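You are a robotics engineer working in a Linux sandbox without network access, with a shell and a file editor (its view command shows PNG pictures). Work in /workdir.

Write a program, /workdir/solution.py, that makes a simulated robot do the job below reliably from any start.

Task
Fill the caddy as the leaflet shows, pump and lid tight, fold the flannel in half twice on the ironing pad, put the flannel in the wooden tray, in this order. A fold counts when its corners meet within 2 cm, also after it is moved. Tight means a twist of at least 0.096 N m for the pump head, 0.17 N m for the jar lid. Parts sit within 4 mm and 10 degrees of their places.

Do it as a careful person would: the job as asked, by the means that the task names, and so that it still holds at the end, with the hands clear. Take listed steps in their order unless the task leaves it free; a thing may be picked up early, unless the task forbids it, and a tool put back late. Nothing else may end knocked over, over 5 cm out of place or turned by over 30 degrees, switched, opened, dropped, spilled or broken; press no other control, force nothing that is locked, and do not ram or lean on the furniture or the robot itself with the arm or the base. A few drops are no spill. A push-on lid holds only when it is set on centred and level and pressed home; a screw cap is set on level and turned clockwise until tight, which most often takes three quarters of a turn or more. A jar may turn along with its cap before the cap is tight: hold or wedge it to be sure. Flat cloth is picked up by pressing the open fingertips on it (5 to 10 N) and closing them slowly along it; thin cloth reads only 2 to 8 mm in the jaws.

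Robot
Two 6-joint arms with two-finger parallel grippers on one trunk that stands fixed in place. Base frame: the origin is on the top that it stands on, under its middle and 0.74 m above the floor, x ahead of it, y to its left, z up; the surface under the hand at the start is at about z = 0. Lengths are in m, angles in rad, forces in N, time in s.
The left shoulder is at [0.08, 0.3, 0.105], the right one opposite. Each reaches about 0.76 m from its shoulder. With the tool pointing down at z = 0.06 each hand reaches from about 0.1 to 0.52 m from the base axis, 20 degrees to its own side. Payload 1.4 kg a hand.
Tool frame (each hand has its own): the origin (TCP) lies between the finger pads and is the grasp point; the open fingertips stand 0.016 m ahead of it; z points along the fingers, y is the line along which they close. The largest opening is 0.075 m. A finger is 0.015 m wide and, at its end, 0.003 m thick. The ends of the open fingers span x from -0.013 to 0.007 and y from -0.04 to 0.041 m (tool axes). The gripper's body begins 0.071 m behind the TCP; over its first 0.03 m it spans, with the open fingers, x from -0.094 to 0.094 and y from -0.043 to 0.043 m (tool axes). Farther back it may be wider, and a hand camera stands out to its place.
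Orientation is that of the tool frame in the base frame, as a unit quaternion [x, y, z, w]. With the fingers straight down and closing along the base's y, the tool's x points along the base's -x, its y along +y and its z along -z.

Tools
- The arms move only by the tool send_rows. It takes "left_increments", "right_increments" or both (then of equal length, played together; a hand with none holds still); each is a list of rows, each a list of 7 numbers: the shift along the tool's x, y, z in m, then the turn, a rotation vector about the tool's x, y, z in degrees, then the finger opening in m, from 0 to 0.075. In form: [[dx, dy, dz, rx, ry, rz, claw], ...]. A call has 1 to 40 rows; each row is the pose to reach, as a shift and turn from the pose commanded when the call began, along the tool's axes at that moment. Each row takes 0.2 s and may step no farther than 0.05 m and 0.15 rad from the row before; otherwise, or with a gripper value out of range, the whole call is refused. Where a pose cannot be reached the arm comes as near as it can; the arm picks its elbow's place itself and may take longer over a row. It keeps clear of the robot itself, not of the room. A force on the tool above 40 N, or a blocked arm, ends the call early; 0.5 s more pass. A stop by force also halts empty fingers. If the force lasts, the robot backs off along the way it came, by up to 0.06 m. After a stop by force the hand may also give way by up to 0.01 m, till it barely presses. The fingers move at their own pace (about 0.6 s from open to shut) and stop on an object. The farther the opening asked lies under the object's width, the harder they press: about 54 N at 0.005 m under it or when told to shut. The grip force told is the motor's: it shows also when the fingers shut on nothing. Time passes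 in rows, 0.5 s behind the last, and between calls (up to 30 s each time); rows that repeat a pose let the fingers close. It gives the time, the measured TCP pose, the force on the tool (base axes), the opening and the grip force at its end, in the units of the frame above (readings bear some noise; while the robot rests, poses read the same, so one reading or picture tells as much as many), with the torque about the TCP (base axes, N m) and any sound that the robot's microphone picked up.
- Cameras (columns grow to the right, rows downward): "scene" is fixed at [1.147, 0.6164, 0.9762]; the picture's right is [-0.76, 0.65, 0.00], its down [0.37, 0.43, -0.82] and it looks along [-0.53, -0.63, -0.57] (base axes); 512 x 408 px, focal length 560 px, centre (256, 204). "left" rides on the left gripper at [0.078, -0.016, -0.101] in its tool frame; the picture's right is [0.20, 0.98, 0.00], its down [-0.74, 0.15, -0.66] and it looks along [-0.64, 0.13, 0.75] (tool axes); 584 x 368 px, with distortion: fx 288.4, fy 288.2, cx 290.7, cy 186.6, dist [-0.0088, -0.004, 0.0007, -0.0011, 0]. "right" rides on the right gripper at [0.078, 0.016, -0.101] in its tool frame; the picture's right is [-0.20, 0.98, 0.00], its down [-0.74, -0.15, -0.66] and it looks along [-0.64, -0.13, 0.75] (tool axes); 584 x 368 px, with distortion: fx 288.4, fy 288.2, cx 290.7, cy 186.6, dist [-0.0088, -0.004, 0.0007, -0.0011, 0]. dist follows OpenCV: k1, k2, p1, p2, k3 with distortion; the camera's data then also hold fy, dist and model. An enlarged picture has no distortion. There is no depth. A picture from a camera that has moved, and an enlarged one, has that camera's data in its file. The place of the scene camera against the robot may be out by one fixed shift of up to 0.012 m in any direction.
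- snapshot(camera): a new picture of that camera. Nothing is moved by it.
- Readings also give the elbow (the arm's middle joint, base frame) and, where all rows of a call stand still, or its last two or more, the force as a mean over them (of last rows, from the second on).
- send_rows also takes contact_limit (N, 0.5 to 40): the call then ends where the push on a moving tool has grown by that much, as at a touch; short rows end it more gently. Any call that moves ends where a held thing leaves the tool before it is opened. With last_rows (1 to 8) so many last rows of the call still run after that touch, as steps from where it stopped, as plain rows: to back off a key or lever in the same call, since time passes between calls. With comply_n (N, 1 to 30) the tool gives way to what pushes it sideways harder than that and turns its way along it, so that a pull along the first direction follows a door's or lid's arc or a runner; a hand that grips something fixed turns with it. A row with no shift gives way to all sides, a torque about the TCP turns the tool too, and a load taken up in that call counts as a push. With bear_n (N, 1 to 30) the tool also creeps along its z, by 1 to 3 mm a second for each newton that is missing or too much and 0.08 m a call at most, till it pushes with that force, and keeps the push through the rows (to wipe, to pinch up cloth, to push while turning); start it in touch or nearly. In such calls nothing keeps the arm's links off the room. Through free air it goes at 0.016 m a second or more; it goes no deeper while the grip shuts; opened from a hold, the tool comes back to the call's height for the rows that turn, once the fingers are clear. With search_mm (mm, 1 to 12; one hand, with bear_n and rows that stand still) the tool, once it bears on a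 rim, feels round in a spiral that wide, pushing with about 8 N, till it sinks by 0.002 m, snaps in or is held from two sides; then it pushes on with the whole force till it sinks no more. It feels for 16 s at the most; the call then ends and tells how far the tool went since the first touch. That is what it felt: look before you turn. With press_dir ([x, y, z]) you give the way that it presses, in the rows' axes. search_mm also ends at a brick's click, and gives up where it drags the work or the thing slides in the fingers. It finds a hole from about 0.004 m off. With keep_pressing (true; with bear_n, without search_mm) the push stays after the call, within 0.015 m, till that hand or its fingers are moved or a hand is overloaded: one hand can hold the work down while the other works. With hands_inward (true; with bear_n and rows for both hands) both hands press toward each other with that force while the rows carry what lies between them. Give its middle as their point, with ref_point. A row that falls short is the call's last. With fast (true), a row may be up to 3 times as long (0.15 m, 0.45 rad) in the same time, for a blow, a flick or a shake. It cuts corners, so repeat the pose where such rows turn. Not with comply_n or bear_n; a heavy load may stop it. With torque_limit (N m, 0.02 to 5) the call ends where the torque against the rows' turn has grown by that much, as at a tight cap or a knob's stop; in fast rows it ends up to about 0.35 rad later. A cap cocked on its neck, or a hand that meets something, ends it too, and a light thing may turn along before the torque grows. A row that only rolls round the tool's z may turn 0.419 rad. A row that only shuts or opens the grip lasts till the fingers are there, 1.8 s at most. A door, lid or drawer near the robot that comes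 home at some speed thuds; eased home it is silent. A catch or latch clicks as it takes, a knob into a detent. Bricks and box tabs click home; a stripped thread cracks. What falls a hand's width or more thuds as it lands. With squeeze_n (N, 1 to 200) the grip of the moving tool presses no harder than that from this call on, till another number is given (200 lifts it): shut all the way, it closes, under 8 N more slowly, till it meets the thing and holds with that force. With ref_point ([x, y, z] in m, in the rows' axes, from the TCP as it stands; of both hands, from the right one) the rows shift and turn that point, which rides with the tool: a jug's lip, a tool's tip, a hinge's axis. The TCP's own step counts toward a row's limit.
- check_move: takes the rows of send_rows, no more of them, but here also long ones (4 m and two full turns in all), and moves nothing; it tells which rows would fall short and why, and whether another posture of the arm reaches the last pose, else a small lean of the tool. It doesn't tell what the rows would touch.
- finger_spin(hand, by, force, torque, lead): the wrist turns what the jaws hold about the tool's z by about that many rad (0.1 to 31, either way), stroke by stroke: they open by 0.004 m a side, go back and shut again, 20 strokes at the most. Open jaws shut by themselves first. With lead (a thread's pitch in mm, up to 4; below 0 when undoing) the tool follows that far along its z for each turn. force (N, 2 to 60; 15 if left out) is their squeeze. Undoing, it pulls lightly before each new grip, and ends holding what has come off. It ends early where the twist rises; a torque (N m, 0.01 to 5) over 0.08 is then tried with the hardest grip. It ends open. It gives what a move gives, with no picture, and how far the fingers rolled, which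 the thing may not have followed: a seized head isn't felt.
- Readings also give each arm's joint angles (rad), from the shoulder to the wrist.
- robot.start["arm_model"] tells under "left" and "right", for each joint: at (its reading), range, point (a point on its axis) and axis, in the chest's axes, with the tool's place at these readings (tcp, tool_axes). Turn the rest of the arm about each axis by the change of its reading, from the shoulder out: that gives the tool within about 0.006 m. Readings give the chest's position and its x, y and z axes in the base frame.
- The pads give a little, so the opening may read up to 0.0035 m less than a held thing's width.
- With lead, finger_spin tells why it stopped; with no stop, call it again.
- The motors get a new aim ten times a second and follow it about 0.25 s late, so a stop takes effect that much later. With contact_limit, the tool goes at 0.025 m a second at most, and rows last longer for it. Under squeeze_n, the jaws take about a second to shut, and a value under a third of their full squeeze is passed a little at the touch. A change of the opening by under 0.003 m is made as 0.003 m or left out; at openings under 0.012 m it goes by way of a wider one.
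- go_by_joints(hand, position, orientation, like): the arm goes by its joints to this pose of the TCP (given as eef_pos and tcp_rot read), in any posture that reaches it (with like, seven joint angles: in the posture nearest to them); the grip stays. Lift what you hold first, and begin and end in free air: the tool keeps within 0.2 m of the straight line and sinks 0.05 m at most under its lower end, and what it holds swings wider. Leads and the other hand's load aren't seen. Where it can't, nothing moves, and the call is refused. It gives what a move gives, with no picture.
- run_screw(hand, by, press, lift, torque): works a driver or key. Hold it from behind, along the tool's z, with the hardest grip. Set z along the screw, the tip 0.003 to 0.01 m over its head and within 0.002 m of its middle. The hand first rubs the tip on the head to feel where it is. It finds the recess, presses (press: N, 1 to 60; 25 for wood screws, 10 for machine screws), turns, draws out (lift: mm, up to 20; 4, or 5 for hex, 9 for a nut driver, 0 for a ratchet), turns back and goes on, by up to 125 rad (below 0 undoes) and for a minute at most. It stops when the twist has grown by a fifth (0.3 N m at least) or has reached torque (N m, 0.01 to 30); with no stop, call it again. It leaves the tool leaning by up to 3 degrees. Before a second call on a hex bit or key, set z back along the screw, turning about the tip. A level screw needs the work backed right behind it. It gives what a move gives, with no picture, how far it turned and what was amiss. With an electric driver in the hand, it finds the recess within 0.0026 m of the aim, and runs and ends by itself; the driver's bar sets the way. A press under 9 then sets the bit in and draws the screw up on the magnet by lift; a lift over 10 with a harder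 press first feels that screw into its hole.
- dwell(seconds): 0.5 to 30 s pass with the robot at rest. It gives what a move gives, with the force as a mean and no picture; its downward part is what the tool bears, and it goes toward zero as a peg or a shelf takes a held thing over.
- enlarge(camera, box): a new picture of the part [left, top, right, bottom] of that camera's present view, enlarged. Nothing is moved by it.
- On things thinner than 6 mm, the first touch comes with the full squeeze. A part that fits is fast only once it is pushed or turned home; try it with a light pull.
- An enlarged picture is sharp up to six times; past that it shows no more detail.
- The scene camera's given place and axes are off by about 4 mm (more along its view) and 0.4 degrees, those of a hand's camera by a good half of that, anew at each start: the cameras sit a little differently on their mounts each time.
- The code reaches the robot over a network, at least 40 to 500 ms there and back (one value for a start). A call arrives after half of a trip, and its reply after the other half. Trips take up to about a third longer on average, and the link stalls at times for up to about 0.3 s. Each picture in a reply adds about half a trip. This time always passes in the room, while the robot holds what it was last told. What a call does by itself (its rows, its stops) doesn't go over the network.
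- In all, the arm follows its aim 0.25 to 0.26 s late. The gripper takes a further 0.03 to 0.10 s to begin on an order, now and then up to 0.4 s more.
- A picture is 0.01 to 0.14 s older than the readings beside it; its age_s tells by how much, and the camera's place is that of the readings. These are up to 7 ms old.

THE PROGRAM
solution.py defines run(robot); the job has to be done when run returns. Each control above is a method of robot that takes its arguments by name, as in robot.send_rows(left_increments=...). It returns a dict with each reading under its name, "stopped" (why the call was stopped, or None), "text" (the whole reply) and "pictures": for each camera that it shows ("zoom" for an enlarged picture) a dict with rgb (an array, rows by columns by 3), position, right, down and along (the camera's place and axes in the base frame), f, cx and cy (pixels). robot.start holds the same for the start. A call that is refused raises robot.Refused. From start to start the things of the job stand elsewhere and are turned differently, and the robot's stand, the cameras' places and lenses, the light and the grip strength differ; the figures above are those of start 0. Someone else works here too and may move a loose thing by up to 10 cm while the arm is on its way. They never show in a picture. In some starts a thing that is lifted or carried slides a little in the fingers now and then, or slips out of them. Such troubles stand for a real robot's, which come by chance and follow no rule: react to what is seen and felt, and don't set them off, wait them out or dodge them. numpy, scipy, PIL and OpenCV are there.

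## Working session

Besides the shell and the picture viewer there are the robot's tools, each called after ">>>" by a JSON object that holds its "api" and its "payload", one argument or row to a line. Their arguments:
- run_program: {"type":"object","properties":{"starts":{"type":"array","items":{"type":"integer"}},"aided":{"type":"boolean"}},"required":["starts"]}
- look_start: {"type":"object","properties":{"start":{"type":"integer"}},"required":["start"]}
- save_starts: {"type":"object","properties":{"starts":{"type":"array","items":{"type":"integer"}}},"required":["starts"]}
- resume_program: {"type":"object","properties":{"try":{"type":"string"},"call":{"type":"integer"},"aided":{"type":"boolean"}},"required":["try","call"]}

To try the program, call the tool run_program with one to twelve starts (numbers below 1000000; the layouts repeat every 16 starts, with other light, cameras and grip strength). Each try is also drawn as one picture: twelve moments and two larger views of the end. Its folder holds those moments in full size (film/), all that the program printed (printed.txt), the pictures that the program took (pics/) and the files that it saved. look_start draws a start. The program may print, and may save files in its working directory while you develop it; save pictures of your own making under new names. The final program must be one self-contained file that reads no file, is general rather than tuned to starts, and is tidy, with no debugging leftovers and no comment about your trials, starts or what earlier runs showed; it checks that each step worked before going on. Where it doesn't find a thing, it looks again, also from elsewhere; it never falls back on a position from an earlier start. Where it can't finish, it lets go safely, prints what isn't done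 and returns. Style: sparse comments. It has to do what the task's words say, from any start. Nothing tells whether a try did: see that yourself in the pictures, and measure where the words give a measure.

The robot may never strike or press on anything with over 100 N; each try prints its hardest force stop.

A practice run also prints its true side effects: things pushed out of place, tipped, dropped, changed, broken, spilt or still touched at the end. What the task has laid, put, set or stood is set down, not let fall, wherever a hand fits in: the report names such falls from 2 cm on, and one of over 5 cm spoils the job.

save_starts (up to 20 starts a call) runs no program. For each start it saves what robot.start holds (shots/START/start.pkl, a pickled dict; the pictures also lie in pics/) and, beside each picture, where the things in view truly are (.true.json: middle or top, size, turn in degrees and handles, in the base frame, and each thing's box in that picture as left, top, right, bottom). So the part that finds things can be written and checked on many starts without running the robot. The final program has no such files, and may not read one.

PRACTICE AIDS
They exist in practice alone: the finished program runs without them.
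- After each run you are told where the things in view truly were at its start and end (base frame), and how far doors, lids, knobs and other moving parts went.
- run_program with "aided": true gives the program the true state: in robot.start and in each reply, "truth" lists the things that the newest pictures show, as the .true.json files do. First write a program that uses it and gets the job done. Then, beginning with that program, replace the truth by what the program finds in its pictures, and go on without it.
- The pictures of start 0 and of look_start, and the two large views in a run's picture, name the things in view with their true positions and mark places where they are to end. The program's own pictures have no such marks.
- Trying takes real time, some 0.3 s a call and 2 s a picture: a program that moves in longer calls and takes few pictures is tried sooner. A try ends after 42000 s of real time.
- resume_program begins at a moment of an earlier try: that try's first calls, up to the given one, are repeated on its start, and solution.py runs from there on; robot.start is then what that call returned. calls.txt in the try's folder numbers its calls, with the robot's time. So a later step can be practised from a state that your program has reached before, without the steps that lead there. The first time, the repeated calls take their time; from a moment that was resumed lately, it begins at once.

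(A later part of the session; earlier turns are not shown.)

```bash
cd /workdir; ls; wc -l src/*.py; cat src/p5_arm.py
```

```text
dev
pics
runs
shots
solution.py
src
src_bak_030
src_bak_032
src_bak_033
src_bak_035
src_bak_038
start0
   116 src/p1_geo.py
   254 src/p2_shapes.py
   123 src/p3_view.py
   243 src/p4_map.py
   378 src/p5_arm.py
   227 src/p6_eyes.py
   423 src/p7_job.py
   257 src/p8_cloth.py
    10 src/p9_run.py
  2031 total
# ---------------------------------------------------------------- the arms

FINGER_SKIN = np.vstack([skin(piece, step) for piece, step in zip(FINGER, (4, 8, 16))])
FINGER_SLACK = np.interp(FINGER_SKIN[:, 2], (-0.06, 0), (3 * MM, 0))
LINK_SKINS = [(joint, skin(piece, 28)) for joint, piece in LINKS[2:]]
TIP = np.array([-1, 0, 11]) * MM
END = np.array([-1, 0, 16]) * MM
OPEN = 0.075
MARGIN = 10 * MM
LENS_DOUBT = spread((2, 2, 3.5), 0.25)


class Arm:
    """Kinematics with the learnt errors of the readings, and moves given as true tool poses."""

    AXES = (Z, Y, Y, Y, X, Z)
    STIFFNESS = np.array([80, 80, 80, 10, 10, 10])

    def __init__(self, robot, name, world):
        self.robot, self.name, self.world, self.lens = robot, name, world, name + ' lens'
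        self.claw, self.gripping, self.held, self.q = OPEN, False, None, None
        self.measure(robot.start['arm_model'][name], np.array(robot.start['chest position']))
        side = 1 if name == 'right' else -1
        self.body = [np.array(piece) * MM for piece in hand_pieces(side)]
        self.body_skin = np.vstack([skin(piece, 14) for piece in hand_pieces(side)])
        world.arms[name] = self
        world.set(name + ' base', turn(Y, -1.2 * DEG), spread((8, 6, 5), (0.4, 0.3, 0.4)))
        world.set(name + ' offsets', np.zeros(6), np.diag((np.array([0.8, 0.8, 1.8, 2.5, 2.5, 2.8]) * DEG) ** 2))
        world.set(name + ' sag', np.array([0, 0.07, 0, 0.5, 0.08, 0]) * DEG,
                  np.diag((np.array([0.01, 0.03, 0.1, 0.2, 0.15, 0.01]) * DEG) ** 2))
        world.set(name + ' play', np.eye(4), spread(0.6, 0.12))
        self.take(robot.start)
        self.command = self.reading
        self.mount = inv(self.reading) @ lens_pose(robot.start['pictures'][name])
        world.set(self.lens, self.mount, LENS_DOUBT, name)

    def measure(self, model, chest):
        used = [0, 1, 3, 4, 5, 6]
        point, axis = np.array(model['point'])[used] + chest, np.array(model['axis'])[used]
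        tool = frame(Rotation.from_matrix(np.array(model['tool_axes']).T), np.array(model['tcp']) + chest)
        self.foot = np.r_[point[0, :2], point[1, 2]]
        self.lengths = (norm(point[1] - self.foot), norm(point[2] - point[1]), norm(point[3] - point[2]),
                        norm(np.cross(point[4] - point[3], axis[4])))
        self.wrist = carry(inv(tool), point[4:5] + axis[4] * ((point[3] - point[4]) @ axis[4]))[0] * [1, 0, 1]
        q = self.solve(tool)
        sign = np.sign([F[:3, :3] @ a @ b for F, a, b in zip(self.frames(q), self.AXES, axis)])
        reach = np.array(model['range'])[used] - np.array(model['at'])[used, None]
        self.limits = np.sort(q[:, None] + sign[:, None] * reach)
        self.limits[2, 0] = 0.12

    def frames(self, q):
        out, upper, fore, link = self.lengths
        steps = self.foot, out * X, upper * Z, fore * Z, link * Z, 0 * Z
        T, frames = np.eye(4), []
        for step, axis, angle in zip(steps, self.AXES, np.moveaxis(q, -1, 0)):
            T = T @ shift(step) @ turn(axis, angle)
            frames.append(T)
        return frames + [T @ shift(-self.wrist)]

    def solve(self, T):
        out, upper, fore, link = self.lengths
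        W = place_of(T @ shift(self.wrist)) - self.foot
        bearing = np.arctan2(W[..., 1], W[..., 0])
        R = turn(Z, -bearing) @ T
        lean = np.arctan2(R[..., 0, 2], R[..., 2, 2]) % (2 * np.pi)
        r = np.hypot(W[..., 0], W[..., 1]) - out - link * np.sin(lean)
        h = W[..., 2] - link * np.cos(lean)
        elbow = np.arccos(np.clip((r * r + h * h - upper ** 2 - fore ** 2) / (2 * upper * fore), -1, 1))
        shoulder = np.arctan2(r, h) - np.arctan2(fore * np.sin(elbow), upper + fore * np.cos(elbow))
        return np.stack([bearing, shoulder, elbow, lean - shoulder - elbow, -np.arcsin(np.clip(R[..., 1, 2], -1, 1)),
                         np.arctan2(R[..., 1, 0], R[..., 1, 1])], -1)

    @staticmethod
    def load(q):
        """Rough torque of the arm's weight at each joint."""
        a, b, c = np.moveaxis(np.cumsum(q[..., 1:4], -1), -1, 0)
        wrist = np.sin(c) * (1.1 + 0.55 * np.cos(q[..., 4]))
        elbow = wrist + 5.1 * np.sin(b)
        return np.stack([0 * a, elbow + 8.3 * np.sin(a), elbow, wrist, -0.55 * np.cos(c) * np.sin(q[..., 4]), 0 * a], -1)

    def bend(self, q):
        return self.world.value[self.name + ' offsets'] + self.world.value[self.name + ' sag'] * self.load(q)

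    def true_frames(self, q):
        return [self.world.value[self.name + ' base'] @ F for F in self.frames(q + self.bend(q))]

    def locate(self):
        value, slot = self.world.value, self.world.slot
        frames = self.true_frames(self.q)
        T = frames[-1] @ value[self.name + ' play']
        screws = np.array([adjoint(F)[:, 3:] @ axis for F, axis in zip(frames, self.AXES)]).T
        J = np.zeros((6, len(self.world.cov)))
        for part, block in (('base', adjoint(value[self.name + ' base'])), ('offsets', screws),
                            ('sag', screws * self.load(self.q)), ('play', adjoint(T))):
            J[:, slot[self.name + ' ' + part]] = block
        return T, J

    @property
    def pose(self):
        return self.locate()[0]

    @property
    def tip(self):
        return tips(self.pose)

    @property
    def halted(self):
        return self.reply['stopped'] or 'out of reach' in self.reply['text'] and 'out of reach'

    def tool(self, q):
        return self.true_frames(q)[-1] @ self.world.value[self.name + ' play']

    def joints(self, T):
        """The joint readings that put the tool truly at T, and how far they keep from their limits."""
        value = self.world.value
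        true = self.solve(inv(value[self.name + ' base']) @ T @ inv(value[self.name + ' play']))
        q = true - self.bend(true - self.bend(true))
        room = np.minimum(q - self.limits[:, 0], self.limits[:, 1] - q).min(-1)
        return q, np.minimum(room, true[..., 2] - self.limits[2, 0])

    @staticmethod
    def fingers(T, width):
        return [T @ np.diag([1, side, 1, 1]) @ shift(width / 2 * Y) for side in (1, -1)]

    def pieces(self, own=False):
        T = self.pose
        pieces = [carry(F, np.array(piece) * MM) for F in self.fingers(T, self.width) for piece in FINGER]
        if own:
            return pieces + [carry(T, self.body[0])]
        frames = self.true_frames(self.q)
        return pieces + [carry(T, piece) for piece in self.body] + [carry(frames[j], piece * MM) for j, piece in LINKS]

    def take(self, reply):
        self.reply = reply
        self.width = reply[self.name + '_gripper_width']
        self.read(frame(Rotation.from_quat(reply[self.name + '_tcp_rot']), reply[self.name + '_eef_pos']))

    def read(self, reading):
        self.reading, q = reading, self.solve(reading)
        if self.q is not None:
            moved = np.minimum(abs(q - self.q).max() / 0.3, 1)
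            self.world.loosen(self.name + ' play', moved * spread(0.5, 0.1))
        self.q = q

    def clearance(self, T, width, allow=None, load=None):
        """For each tool pose, the gap between the arm and all things; below zero where it can't reach."""
        poses = T.reshape(-1, 4, 4)
        q, room = self.joints(poses)
        gap, able = np.minimum(room, 0) - FAR, np.flatnonzero(room > 0.02)
        hand = [carry(F, FINGER_SKIN) for F in self.fingers(np.eye(4), width)] + [self.body_skin]
        slack = [FINGER_SLACK, FINGER_SLACK, np.full(len(self.body_skin), 4 * MM)]
        if load is not None:
            hand, slack = hand + [load], slack + [np.zeros(len(load))]
        slack = np.concatenate(slack + [np.full(len(points), 8 * MM) for _, points in LINK_SKINS])
        for first in range(0, len(able), 300):
            some = able[first:first + 300]
            frames = self.true_frames(q[some])
            P = [carry(poses[some], np.vstack(hand))] + [carry(frames[j], points) for j, points in LINK_SKINS]
            gap[some] = (self.world.distance(np.concatenate(P, 1), allow or {}, self) - slack).min(1)
        return gap.reshape(T.shape[:-2])

    def sweep(self, a, b, shares):
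        return self.tool(a + np.outer(shares, b - a))

    def within_reach(self, path):
        """The path with the hand swung out about its fingertips as far as the joints need it."""
        def swung(angles):
            axes = unit(np.cross(tips(path) - self.foot, Z)) * angles[..., None]
            return posed(small(np.concatenate([0 * axes, axes], -1)) @ path, tips(path))

        angles = np.arange(0, 52, 2)[:, None] * DEG + np.zeros(len(path))
        need = angles[(np.minimum(self.joints(swung(angles))[1], 0.2) - 0.02 * angles).argmax(0), 0]
        gone = np.r_[0, np.cumsum(norm(np.diff(tips(path), axis=0), axis=1))]
        return swung((need - 4 * abs(gone[:, None] - gone)).max(1))

    def route(self, goal):
        """A clear way to the goal: the shortest through a random road map, checked edge by edge."""
        load = carry(self.world.value[self.held], SHAPES[self.held].skin) if self.held else None
        width = self.width if self.gripping else max(self.width, self.claw)
        ends = np.array([self.pose, goal])
        marks = np.array([[0, 0, 0.016], [0.09, 0, -0.11], [-0.09, 0, -0.08]])
        least = np.clip(self.clearance(ends, width, load=load), -FAR, MARGIN) - MM

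        def lacks(T):
            away = norm(carry(T, marks)[:, None] - carry(ends, marks), axis=-1).max(-1)
            need = np.minimum((least + 0.15 * away).min(1), MARGIN)
            free = self.clearance(T, width, load=load)
            return (np.where(free > -FAR, free, np.where(away.min(1) < 0.02, FAR, -1)) < need)

        def steps(a, b):
            T = carry(self.sweep(a, b, np.linspace(0, 1, 9)), marks)
            return int(norm(np.diff(T, axis=0), axis=-1).max(1).sum() / (12 * MM)) + 2

        nodes, verdicts = np.array([self.q, self.joints(goal)[0]]), {}
        for count in (0, 60, 200, 500):
            share = RANDOM.uniform(-0.3, 1.3, (count, 1)).clip(0, 1)
            q = RANDOM.uniform(0.2, 1, (count, 1)) * RANDOM.normal(0, (0.2, 0.15, 0.2, 0.25, 0.15, 0.5), (count, 6))
            q[:, 1] -= RANDOM.uniform(0.1, 0.5, count)
            if not count:
                share, q = np.repeat([[0], [0.5], [1]], 4, 0), np.outer(np.tile([0.1, 0.2, 0.3, 0.42], 3), -np.eye(6)[1])
            q = np.clip(q + nodes[0] + share * (nodes[1] - nodes[0]), self.limits[:, 0] + 0.1, self.limits[:, 1] - 0.1)
            T = self.true_frames(q)[-1]
            level = tilt_of(T @ self.world.value[self.held]) < 30 * DEG if self.held else True
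            nodes = np.vstack([nodes, q[level & ~lacks(T)]])
            cost = norm((nodes[:, None] - nodes) * [2, 2, 1.5, 1, 1, 0.7], axis=-1)
            cost = (cost + 0.15 * cost ** 2 + 0.25) * (1 - np.eye(len(nodes)))
            for (a, b), clear in verdicts.items():
                cost[a, b] = cost[b, a] = cost[a, b] * clear
            for _ in range(60):
                length, before = dijkstra(cost, indices=1, return_predecessors=True)
                if np.isinf(length[0]):
                    break
                way = [0]
                while way[-1] != 1:
                    way.append(before[way[-1]])
                for a, b in zip(way, way[1:]):
                    if (a, b) not in verdicts:
                        shares = np.linspace(0, 1, steps(nodes[a], nodes[b]) + 1)[1:-1]
                        verdicts[a, b] = not lacks(self.sweep(nodes[a], nodes[b], shares)).any()
                    if not verdicts[a, b]:
                        cost[a, b] = cost[b, a] = 0
                        break
                else:
                    return np.vstack([paced(self.sweep(nodes[a], nodes[b], np.linspace(0, 1, 300)))
                                      for a, b in zip(way, way[1:])])
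        raise Trouble('the %s hand finds no clear way' % self.name)

    @property
    def lag(self):
        """How far friction holds the joints back from their aims."""
        return np.clip(self.solve(self.command) - self.q, -DEG, DEG)

    def trust(self, share):
        """Rows count from the last command, which is not told; takes it to lie that much nearer to the reading."""
        self.command = self.command @ small(share * between(self.command, self.reading))

    def rows(self, aims):
        steps = between(self.command, self.frames(aims)[-1])
        return np.c_[steps[:, :3], steps[:, 3:] / DEG, np.full(len(steps), self.claw)].tolist()

    def moved(self, rows, reply, loaded=False):
        self.take(reply)
        self.command = self.command @ small(np.array(rows[-1][:6]) * ([1] * 3 + [DEG] * 3))
        lag = between(self.command, self.reading)
        if self.halted or not loaded and (norm(lag[:3]) > 7 * MM or norm(lag[3:]) > 2 * DEG):
            self.command = self.reading
        if self.held and (self.width < 0.02 or 'left the tool' in (reply['stopped'] or '')):
            raise Slip('the %s slipped out of the hand' % self.held)

    def send(self, rows, loaded=False, **options):
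        self.moved(rows, order(self.robot, {self: rows}, **options), loaded)
        if 'bear_n' in options:
            self.command = self.reading
        return not self.halted

    def drive(self, aims, loaded=False):
        """Sends joint aims as rows, with more between them where a step is too long; tells whether all of them ran."""
        aims = np.vstack([self.solve(self.command), aims])
        counts = lengths(self.frames(aims)[-1], 0.045, 0.135).astype(int) + 1
        aims = np.vstack([np.linspace(a, b, count + 1)[1:] for a, b, count in zip(aims, aims[1:], counts)])
        return all(self.send(self.rows(aims[i:i + 40]), loaded) for i in range(0, len(aims), 40))

    def follow(self, path, trust=0.3):
        self.trust(trust)
        return self.drive(self.joints(path)[0])

    def go(self, goal):
        for _ in range(3):
            if self.follow(self.route(goal)) or self.miss(goal) < 6 * MM:
                return
            if self.reply['stopped']:
                break
        raise Trouble('the %s hand was stopped on its way: %s' % (self.name, self.halted))

    def glide(self, goal, step=0.03, trust=0.3):
        return self.follow(paced(straight(self.pose, goal), step), trust)

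    def settle(self, goal, point=TIP, within=0.5 * MM, tries=6):
        """Creeps up on a pose against the joints' friction, till a point of the tool is there."""
        for _ in range(tries):
            if self.miss(goal, point) < within and norm(between(self.pose, goal)[3:]) < DEG:
                return
            self.glide(goal, trust=0.8)

    def stroke(self, goal, way=Z):
        """Plans a short stroke down a way to a pose, in which every joint slides and so lags by the same each time."""
        top = shift(16 * MM * way) @ goal
        tops = posed(small(RANDOM.uniform(-3, 3, (200, 6)) * np.repeat((0, DEG), 3)) @ top, tips(top))
        q, (backs, room) = self.joints(goal)[0], self.joints(tops)
        merit = ((backs - q) * np.sign(self.joints(top)[0] - q)).min(1) + np.minimum(room - 0.03, 0)
        beyond = np.outer((0.6, 1, 1, 0.6, 0.25, 0), backs[merit.argmax()] - q)
        self.drive(q + beyond, True)
        return lambda goal: self.drive(self.joints(goal)[0] + beyond + self.lag, True)

    def miss(self, goal, point=TIP):
        return norm((carry(goal, point[None]) - carry(self.pose, point[None])) * [1, 1, 0.5])

    def levers(self, q, point):
        """How a point of the tool shifts and turns with each joint."""
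        frames = np.stack(self.true_frames(q)[:6], -3)
        axes = (frames[..., :3, :3] @ np.array(self.AXES)[..., None])[..., 0]
        return np.concatenate([np.cross(axes, point - place_of(frames)), axes], -1)

    def bear(self, path, point, forces, lag=0):
        """Follows the path and presses on a point with these forces, by aiming each soft joint beyond its place."""
        q = self.joints(path)[0]
        beyond = (self.levers(q, point)[..., :3] * forces[:, None]).sum(-1) / self.STIFFNESS
        return self.drive(q + lag + beyond / np.maximum(abs(beyond).max(1, keepdims=True) / 0.34, 1), True)

    def jaws(self, claw, squeeze=None):
        self.claw, self.gripping = float(min(claw, OPEN)), squeeze is not None
        self.send([[0] * 6 + [self.claw]] * 2, **({'squeeze_n': squeeze} if squeeze else {}))


def straight(A, B):
    return A @ small(np.outer(np.linspace(0, 1, 200), between(A, B)))


def lengths(poses, step, angle):
    """From pose to pose, how many rows of that size it takes."""
    moves = between(poses[:-1], poses[1:])
    return np.maximum(norm(moves[:, :3], axis=1) / step, norm(moves[:, 3:], axis=1) / angle)


def paced(poses, step=0.035, angle=0.115):
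    """Rows out of a dense run of poses, easing in and out."""
    gone = np.r_[0, np.cumsum(lengths(poses, step, angle))]
    n = int(gone[-1]) + 1 + (gone[-1] > 0.3) + (gone[-1] > 1)
    pace = np.minimum(np.minimum(np.arange(1, n + 1), np.arange(n, 0, -1)) / 2, 1)
    index = np.searchsorted(gone, gone[-1] * np.cumsum(pace)[:-1] / pace.sum())
    return poses[np.r_[index, -1]]


def tips(T):
    return carry(T, END[None])[..., 0, :]


def posed(T, tip):
    return shift(tip - tips(T)) @ T


def leaned(T, toward, degrees):
    return posed(turn(np.cross(toward, Z), degrees * DEG) @ T, tips(T))


def through(poses):
    """A dense path on which the fingertips go straight from pose to pose."""
    shares = np.linspace(0, 1, 31)[1:, None]
    return np.vstack([posed(A @ small(shares * between(A, B)), tips(A) + shares * (tips(B) - tips(A)))
                      for A, B in zip(poses, poses[1:])])


def move(ways, step=12 * MM, trust=0.3):
    """Moves the hands together, each through as many poses of its own; tells whether they got there."""
    joints = {arm: np.vstack([arm.q, arm.joints(arm.within_reach(through([arm.pose, *way])))[0]]) for arm, way in ways.items()}
    gone = np.r_[0, np.cumsum(np.max([lengths(arm.tool(q), step, 0.085) for arm, q in joints.items()], 0))]
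    marks = np.linspace(0, gone[-1], int(gone[-1]) + 2)[1:]
    for arm in ways:
        arm.trust(trust)
    return all(play({arm: np.transpose([np.interp(marks[i:i + 40], gone, angle) for angle in q.T]) for arm, q in joints.items()})
               for i in range(0, len(marks), 40))


def play(aims):
    rows = {arm: arm.rows(aims[arm]) for arm in aims}
    reply = order(next(iter(rows)).robot, rows)
    for arm in rows:
        arm.moved(rows[arm], reply)
    return not arm.halted


def order(robot, rows, **options):
    try:
        return robot.send_rows(**{arm.name + '_increments': rows[arm] for arm in rows}, **options)
    except robot.Refused as error:
        for arm in rows:
            arm.command = arm.reading
        raise Trouble('a move was refused: %s' % error) from None
```

```bash
cd /workdir; cat src/p8_cloth.py; cat src/p9_run.py
```

```text
# ---------------------------------------------------------------- the flannel
# u runs away from the robot and v to its left, both along the cloth's sides.

SIDE = 0.282
SPAN = 0.207
SKEW = 0
DRAG = 0.05


def heading(direction):
    return np.arctan2(direction[1], direction[0])


def at_height(p, z):
    return p * [1, 1, 0] + z * MM * Z


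def arc(A, B):
    """Poses that carry a hem over from A to B without dragging the cloth below."""
    shares = np.linspace(0, 1, 7)[1:, None]
    shares = 0.6 * shares + 0.2 * (1 - np.cos(np.pi * shares))
    rise = 0.035 * (np.sin(np.pi * shares) + 1 - abs(2 * shares - 1))
    return posed(A @ small(shares * between(A, B)), tips(A) + shares * (tips(B) - tips(A)) + rise * Z)


class Outline:
    """The flannel's outline in a view, where no arm is in front of it."""

    def __init__(self, view):
        fine = cv2.resize(view.purple, None, fx=2, fy=2, interpolation=cv2.INTER_CUBIC)
        if not view.cloth.any():
            raise Trouble('the flannel is not in sight')
        level = max(0.3 * np.median(view.purple[view.cloth]), 0.05)
        patches = cv2.findContours((fine > level).astype(np.uint8), cv2.RETR_EXTERNAL, cv2.CHAIN_APPROX_NONE)[0]
        least = max([1000] + [0.15 * cv2.contourArea(patch) for patch in patches])
        patches = [(patch[:, 0] - 0.5) / 2 for patch in patches if cv2.contourArea(patch) > least]
        if not patches:
            raise Trouble('the flannel is not in sight')
        uv = np.array([np.vstack([np.roll(patch, k, 0) for patch in patches]) for k in (0, 6, -6)])
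        self.eye, self.open = place_of(view.T), ~view.look_up(view.covered, uv[0])
        self.rays = np.dstack([(uv - view.centre) / view.f, np.ones(uv.shape[:2])]) @ view.T[:3, :3].T

    def points(self, z):
        return self.eye + self.rays * (z * MM - self.eye[2]) / self.rays[..., 2:]

    def extent(self, u, z):
        """The least rectangle round it: its middle, its axis nearest to u, and its sizes along and across that."""
        P = self.points(z)[0, self.open | (self.open.mean() < 0.3)]
        angle = cv2.minAreaRect(P[:, :2].astype(np.float32) / MM)[2] * DEG
        axes = turn(Z, heading(u) + wrap(angle - heading(u), np.pi / 2))[:3, :3]
        P = P @ axes
        return axes @ (P.min(0) + P.max(0)) / 2, axes[:, 0], np.ptp(P, axis=0)[:2]

    def beyond(self, point, outward, low, high, reach=0.035):
        """How far outward of the point the side beside it lies; a side that faces the camera shows its low edge."""
        P = self.points(low if (self.eye - point) @ outward > 0 else high) - point
        beside = (abs(P[0] @ np.cross(Z, outward)) < 15 * MM) & (abs(P[0] @ outward) < reach)
        beside &= self.open & (abs(unit(P[1] - P[2]) @ outward) < 0.5)
        return np.median(P[0, beside] @ outward) if beside.sum() > 10 else 0

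    def corner(self, guess, inward, insets, high, reach=0.035):
        """A corner near the guess, from where its two sides lie at these distances from it."""
        for _ in range(2):
            for a, b, inset in zip(inward, inward[::-1], insets):
                guess = guess - a * self.beyond(guess + inset * MM * b, -a, 23.5, high, reach)
        return at_height(guess, 0)


class Flannel:
    """Folds the flannel toward the robot with both hands, then from left to right, and takes it to the tray."""

    def __init__(self, world, eyes, right, left):
        self.world, self.eyes, self.right, self.left = world, eyes, right, left
        self.u = X

    @property
    def axes(self):
        return self.u, np.cross(Z, self.u)

    def look(self, arm):
        self.eyes.look([self.eyes.hand(arm), self.eyes.around(self.world['pad'], 0.19)])

    def outline(self, *names):
        corners = [carry(self.world[name], 1.15 * SHAPES[name].points) for name in names]
        view = self.eyes.zoom(np.vstack(corners + [points + 0.04 * Z for points in corners]))
        self.world.aim(view)
        return Outline(view)

    def level(self, arm, p, yaw, room=0.25):
        """Fingertips level at p and closing across the bearing yaw, as upright as the joints allow."""
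        poses = posed(aimed(heading(self.u) + yaw * DEG, np.arange(0, 46, 2) * DEG), p)
        rooms = [arm.joints(poses @ shift(side * Y))[1] for side in (-0.03, 0, 0.03)]
        return poses[np.minimum(np.min(rooms, 0), room).argmax()]

    def hover(self, arm, T, width):
        """Looks from over a pose, which tells how the arm errs there."""
        arm.claw, arm.gripping = width, False
        arm.go(arm.within_reach(raised(T, 0.04)[None])[0])
        self.look(arm)

    def pinch(self, arm, T, width, inner, force, least):
        """Presses the open fingertips on the cloth and shuts them; the finger on the inner side keeps its place."""
        def press(rows):
            return arm.send(rows, bear_n=force, press_dir=(-arm.command[2, :3]).tolist(), squeeze_n=40)

        for force in (force, force + 1, force + 3):
            arm.glide(raised(T, 7 * MM), 8 * MM)
            arm.settle(raised(T, 6 * MM), END, 0.7 * MM, 2)
            press([[0] * 6 + [width]] * 8)
            arm.claw, arm.gripping = 0, True
            for _ in range(5):
                way = inner @ arm.command[:3, :3] / 2
                claws = np.r_[np.arange(arm.width - 8 * MM, 13 * MM, -8 * MM), 0, 0, 0]
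                shifts = np.outer(arm.width + 8 * MM - np.maximum(claws - 8 * MM, 6 * MM), way)
                if press(np.c_[shifts, 0 * shifts, claws].tolist()):
                    break
            if arm.width > least * MM:
                return
            arm.jaws(width)
            arm.glide(raised(arm.pose, 0.025))
            arm.command = arm.reading
        raise Trouble('the %s hand gets no hold of the flannel' % arm.name)

    @staticmethod
    def carry(ways, step=12 * MM, settle=0):
        arrived = move(ways, step)
        for _ in range(settle):
            if arrived and max(norm(tips(way[-1]) - arm.tip) for arm, way in ways.items()) > 1.5 * MM:
                arrived = move({arm: [posed(arm.pose, tips(way[-1]))] for arm, way in ways.items()}, trust=0.9)
        if not arrived or min(arm.width for arm in ways) < MM:
            raise Trouble('the flannel was not carried through: %s' % (next(iter(ways)).halted or 'it slipped'))

    def lift(self, arms, height):
        self.carry({arm: [raised(arm.pose, height)] for arm in arms})
        for arm in arms:
            arm.command = arm.reading

    @staticmethod
    def let_go(arms, width, back):
        for arm in arms:
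            arm.claw, arm.gripping = width, False
        play({arm: [arm.pose] * 3 for arm in arms})
        for arm in arms:
            move({arm: [raised(arm.pose @ shift(-away * Z), up) for away, up in ((0.03, 0.003), (back, 0.04))]})

    def stand_clear(self):
        for arm, spot, yaw in ((self.left, (0.19, 0, 0), 0), (self.right, (0.14, -0.04, 0), -40)):
            rest = posed(aimed(yaw * DEG, 0), at_height(arm.foot + spot, 125))
            if norm(arm.tip - tips(rest)) > 0.03:
                arm.go(arm.within_reach(rest[None])[0])

    def far_grips(self):
        """The right hand takes the far side next to its corner, the left hand takes its corner on the diagonal."""
        corners = carry(self.world['flannel'], CORNERS * MM) + 25 * MM * Z
        self.u = unit(np.cross(corners[2] - corners[3], Z))
        u, v = self.axes
        return (leaned(self.level(self.right, corners[0] + 43 * MM * v - 16 * MM * u, -90, 0.05), -u, 3),
                self.level(self.left, corners[1] - 21.5 * MM * unit(u + v), -45)), corners

    def near_grips(self, middle, held):
        """Where the hands lay the far corners on the near ones; they lean so that the corners flop outward."""
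        u, v = self.axes
        spots = [middle + (length + short * MM) * u + aside * MM * v for length, short, aside in zip(held, (0, 5), (SKEW - 91, SKEW + 114))]
        tools = [posed(aimed(heading(u) - yaw * DEG, 0), at_height(p, 42)) for p, yaw in zip(spots, (90, 135))]
        return [leaned(T, T[:3, 1], 40) for T in tools]

    def first_fold(self):
        arms = right, left = self.right, self.left
        widths = 57 * MM, 67 * MM
        for i, arm in enumerate(arms):
            near = self.far_grips()[1][2:].mean(0)
            pull = np.clip(0.225 - near[0], 0.03, 0.07)
            self.hover(arm, self.near_grips(near + pull * self.u, (0.043, 0.035))[i], 0.05)
            self.hover(arm, self.far_grips()[0][i], widths[i])
        grips, (u, v) = self.far_grips()[0], self.axes
        self.world.forget('flannel')
        self.pinch(left, grips[1], widths[1], -unit(u + v), 6, 1.5)
        self.pinch(right, grips[0], widths[0], -u, 6, 1.5)
        self.lift(arms, 12 * MM)
        slack = SPAN - (left.tip - right.tip) @ v
        taut = {arm: shift(4 * MM * Z + side * slack / 2 * v) @ arm.pose for arm, side in zip(arms, (-1, 1))}
        self.carry({arm: [T, shift(pull * u + 4 * MM * v + 8 * MM * Z) @ T] for arm, T in taut.items()}, settle=1)
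        outline = self.outline('pad')
        near = [outline.corner(arm.tip - length * MM * u - side * inset * MM * v, (u, side * v), (22, 22), 27.3, 0.015)
                for arm, length, inset, side in zip(arms, (238.5, 247.5), (38, 35), (1, -1))]
        self.u = unit(np.cross(near[1] - near[0], Z))
        goals = self.near_grips(np.mean(near, 0), [SIDE - (arm.tip - p) @ self.u for arm, p in zip(arms, near)])
        self.carry({arm: [shift(15 * MM * Z - 20 * MM * u) @ arm.pose] for arm in arms})
        self.carry({arm: arc(arm.pose, goal) for arm, goal in zip(arms, goals)}, 15 * MM, 2)
        self.let_go(arms, 0.03, 0.036)

    def second_fold(self, outline, middle, size):
        arm, (u, v) = self.right, self.axes
        ends = [outline.corner(middle - size[0] / 2 * u - side * size[1] / 2 * v, (u, side * v), insets, 32.5)
                for side, insets in ((1, (22, 25)), (-1, (45, 50)))]
        self.u = unit(np.cross(ends[1] - ends[0], Z))
        u, v = self.axes

        def landing(end, held):
            return leaned(posed(aimed(heading(u), 0), at_height(end + 0.05 * u - (held - 4 * MM) * v, 50)), -v, 45)

        self.hover(arm, landing(ends[1] - 0.03 * v, 0.055), 0.05)
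        grip = leaned(self.level(arm, at_height(ends[0] + 0.05 * u + 0.022 * v, 31), 0), v, 6)
        self.hover(arm, grip, OPEN)
        self.pinch(arm, grip, OPEN, v, 8, 5)
        self.lift([arm], 12 * MM)
        self.carry({arm: [shift(0.01 * Z - DRAG * v) @ arm.pose]})
        outline = self.outline('pad')
        end = outline.corner(ends[1] + ((arm.tip - ends[1]) @ v + 0.232) * v - 0.015 * u, (u, -v), (45, 50), 32)
        goal = landing(end, SIDE - (end - arm.tip) @ v)
        self.carry({arm: [shift(15 * MM * Z + 20 * MM * v) @ arm.pose]})
        self.carry({arm: arc(arm.pose, goal)}, 15 * MM, 2)
        self.let_go([arm], 0.03, 0.07)

    def to_tray(self, outline):
        """Lifts the stack by its open end, where all layers are held, and trails it down into the tray."""
        arm, (u, v) = self.left, self.axes
        end = outline.corner(outline.extent(u, 39)[0] - 0.072 * (u - v), (u, -v), (40, 40), 45)
        grip = leaned(posed(aimed(heading(u), 0), at_height(end + 0.04 * u - 25 * MM * v, 40)), -v, 28)
        self.hover(arm, grip, 0.07)
        self.pinch(arm, grip, 0.07, -v, 8, 6.5)
        self.carry({arm: [shift(0.03 * Z + 0.015 * v) @ arm.pose]})
        arm.command = arm.reading
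        tray = self.world['tray']
        self.u = turn(Z, heading(u) + wrap(yaw_of(tray) - heading(u), np.pi / 2))[:3, 0]

        def over_tray(along, z, lean):
            p = at_height(place_of(tray) - 0.03 * self.u + along * MM * self.axes[1], z)
            return leaned(posed(aimed(heading(self.u), 0), p), -self.axes[1], lean)

        up = posed(leaned(arm.pose, -v, 15), at_height(arm.tip + 0.08 * v, 150))
        self.carry({arm: [up, over_tray(-45, 160, 35)]}, 18 * MM)
        self.carry({arm: [over_tray(*key) for key in ((-45, 120, 35), (-10, 80, 35), (22, 45, 27), (35, 22, 20))]}, 11 * MM)
        self.let_go([arm], 0.05, 0.05)

    def finish(self):
        """Does whichever step the flannel's outline calls for, till it lies folded in the tray."""
        world = self.world
        for _ in range(6):
            self.stand_clear()
            self.eyes.look([self.eyes.hand(self.right), self.eyes.scene()])
            outline = self.outline('pad', 'tray')
            middle = outline.extent(self.u, 25)[0]
            place = min(('pad', 'tray'), key=lambda name: norm(place_of(world[name]) - middle))
            outline = self.outline(place)
            middle, self.u, size = outline.extent(self.u, 30 if place == 'pad' else 25)
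            if place == 'tray':
                return
            elif size.min() > 0.22:
                self.first_fold()
            elif size.max() > 0.22:
                self.second_fold(outline, middle, size)
            else:
                self.to_tray(outline)
        raise Trouble('the flannel is not in the tray')


def run(robot):
    world = Map()
    eyes = Eyes(robot, world)
    right, left = Arm(robot, 'right', world), Arm(robot, 'left', world)
    caddy = Caddy(world, eyes, right)
    caddy.survey()
    for name in PARTS:
        if name not in ('pump', 'lid'):
            caddy.install(name)
    Flannel(world, eyes, right, left).finish()
```

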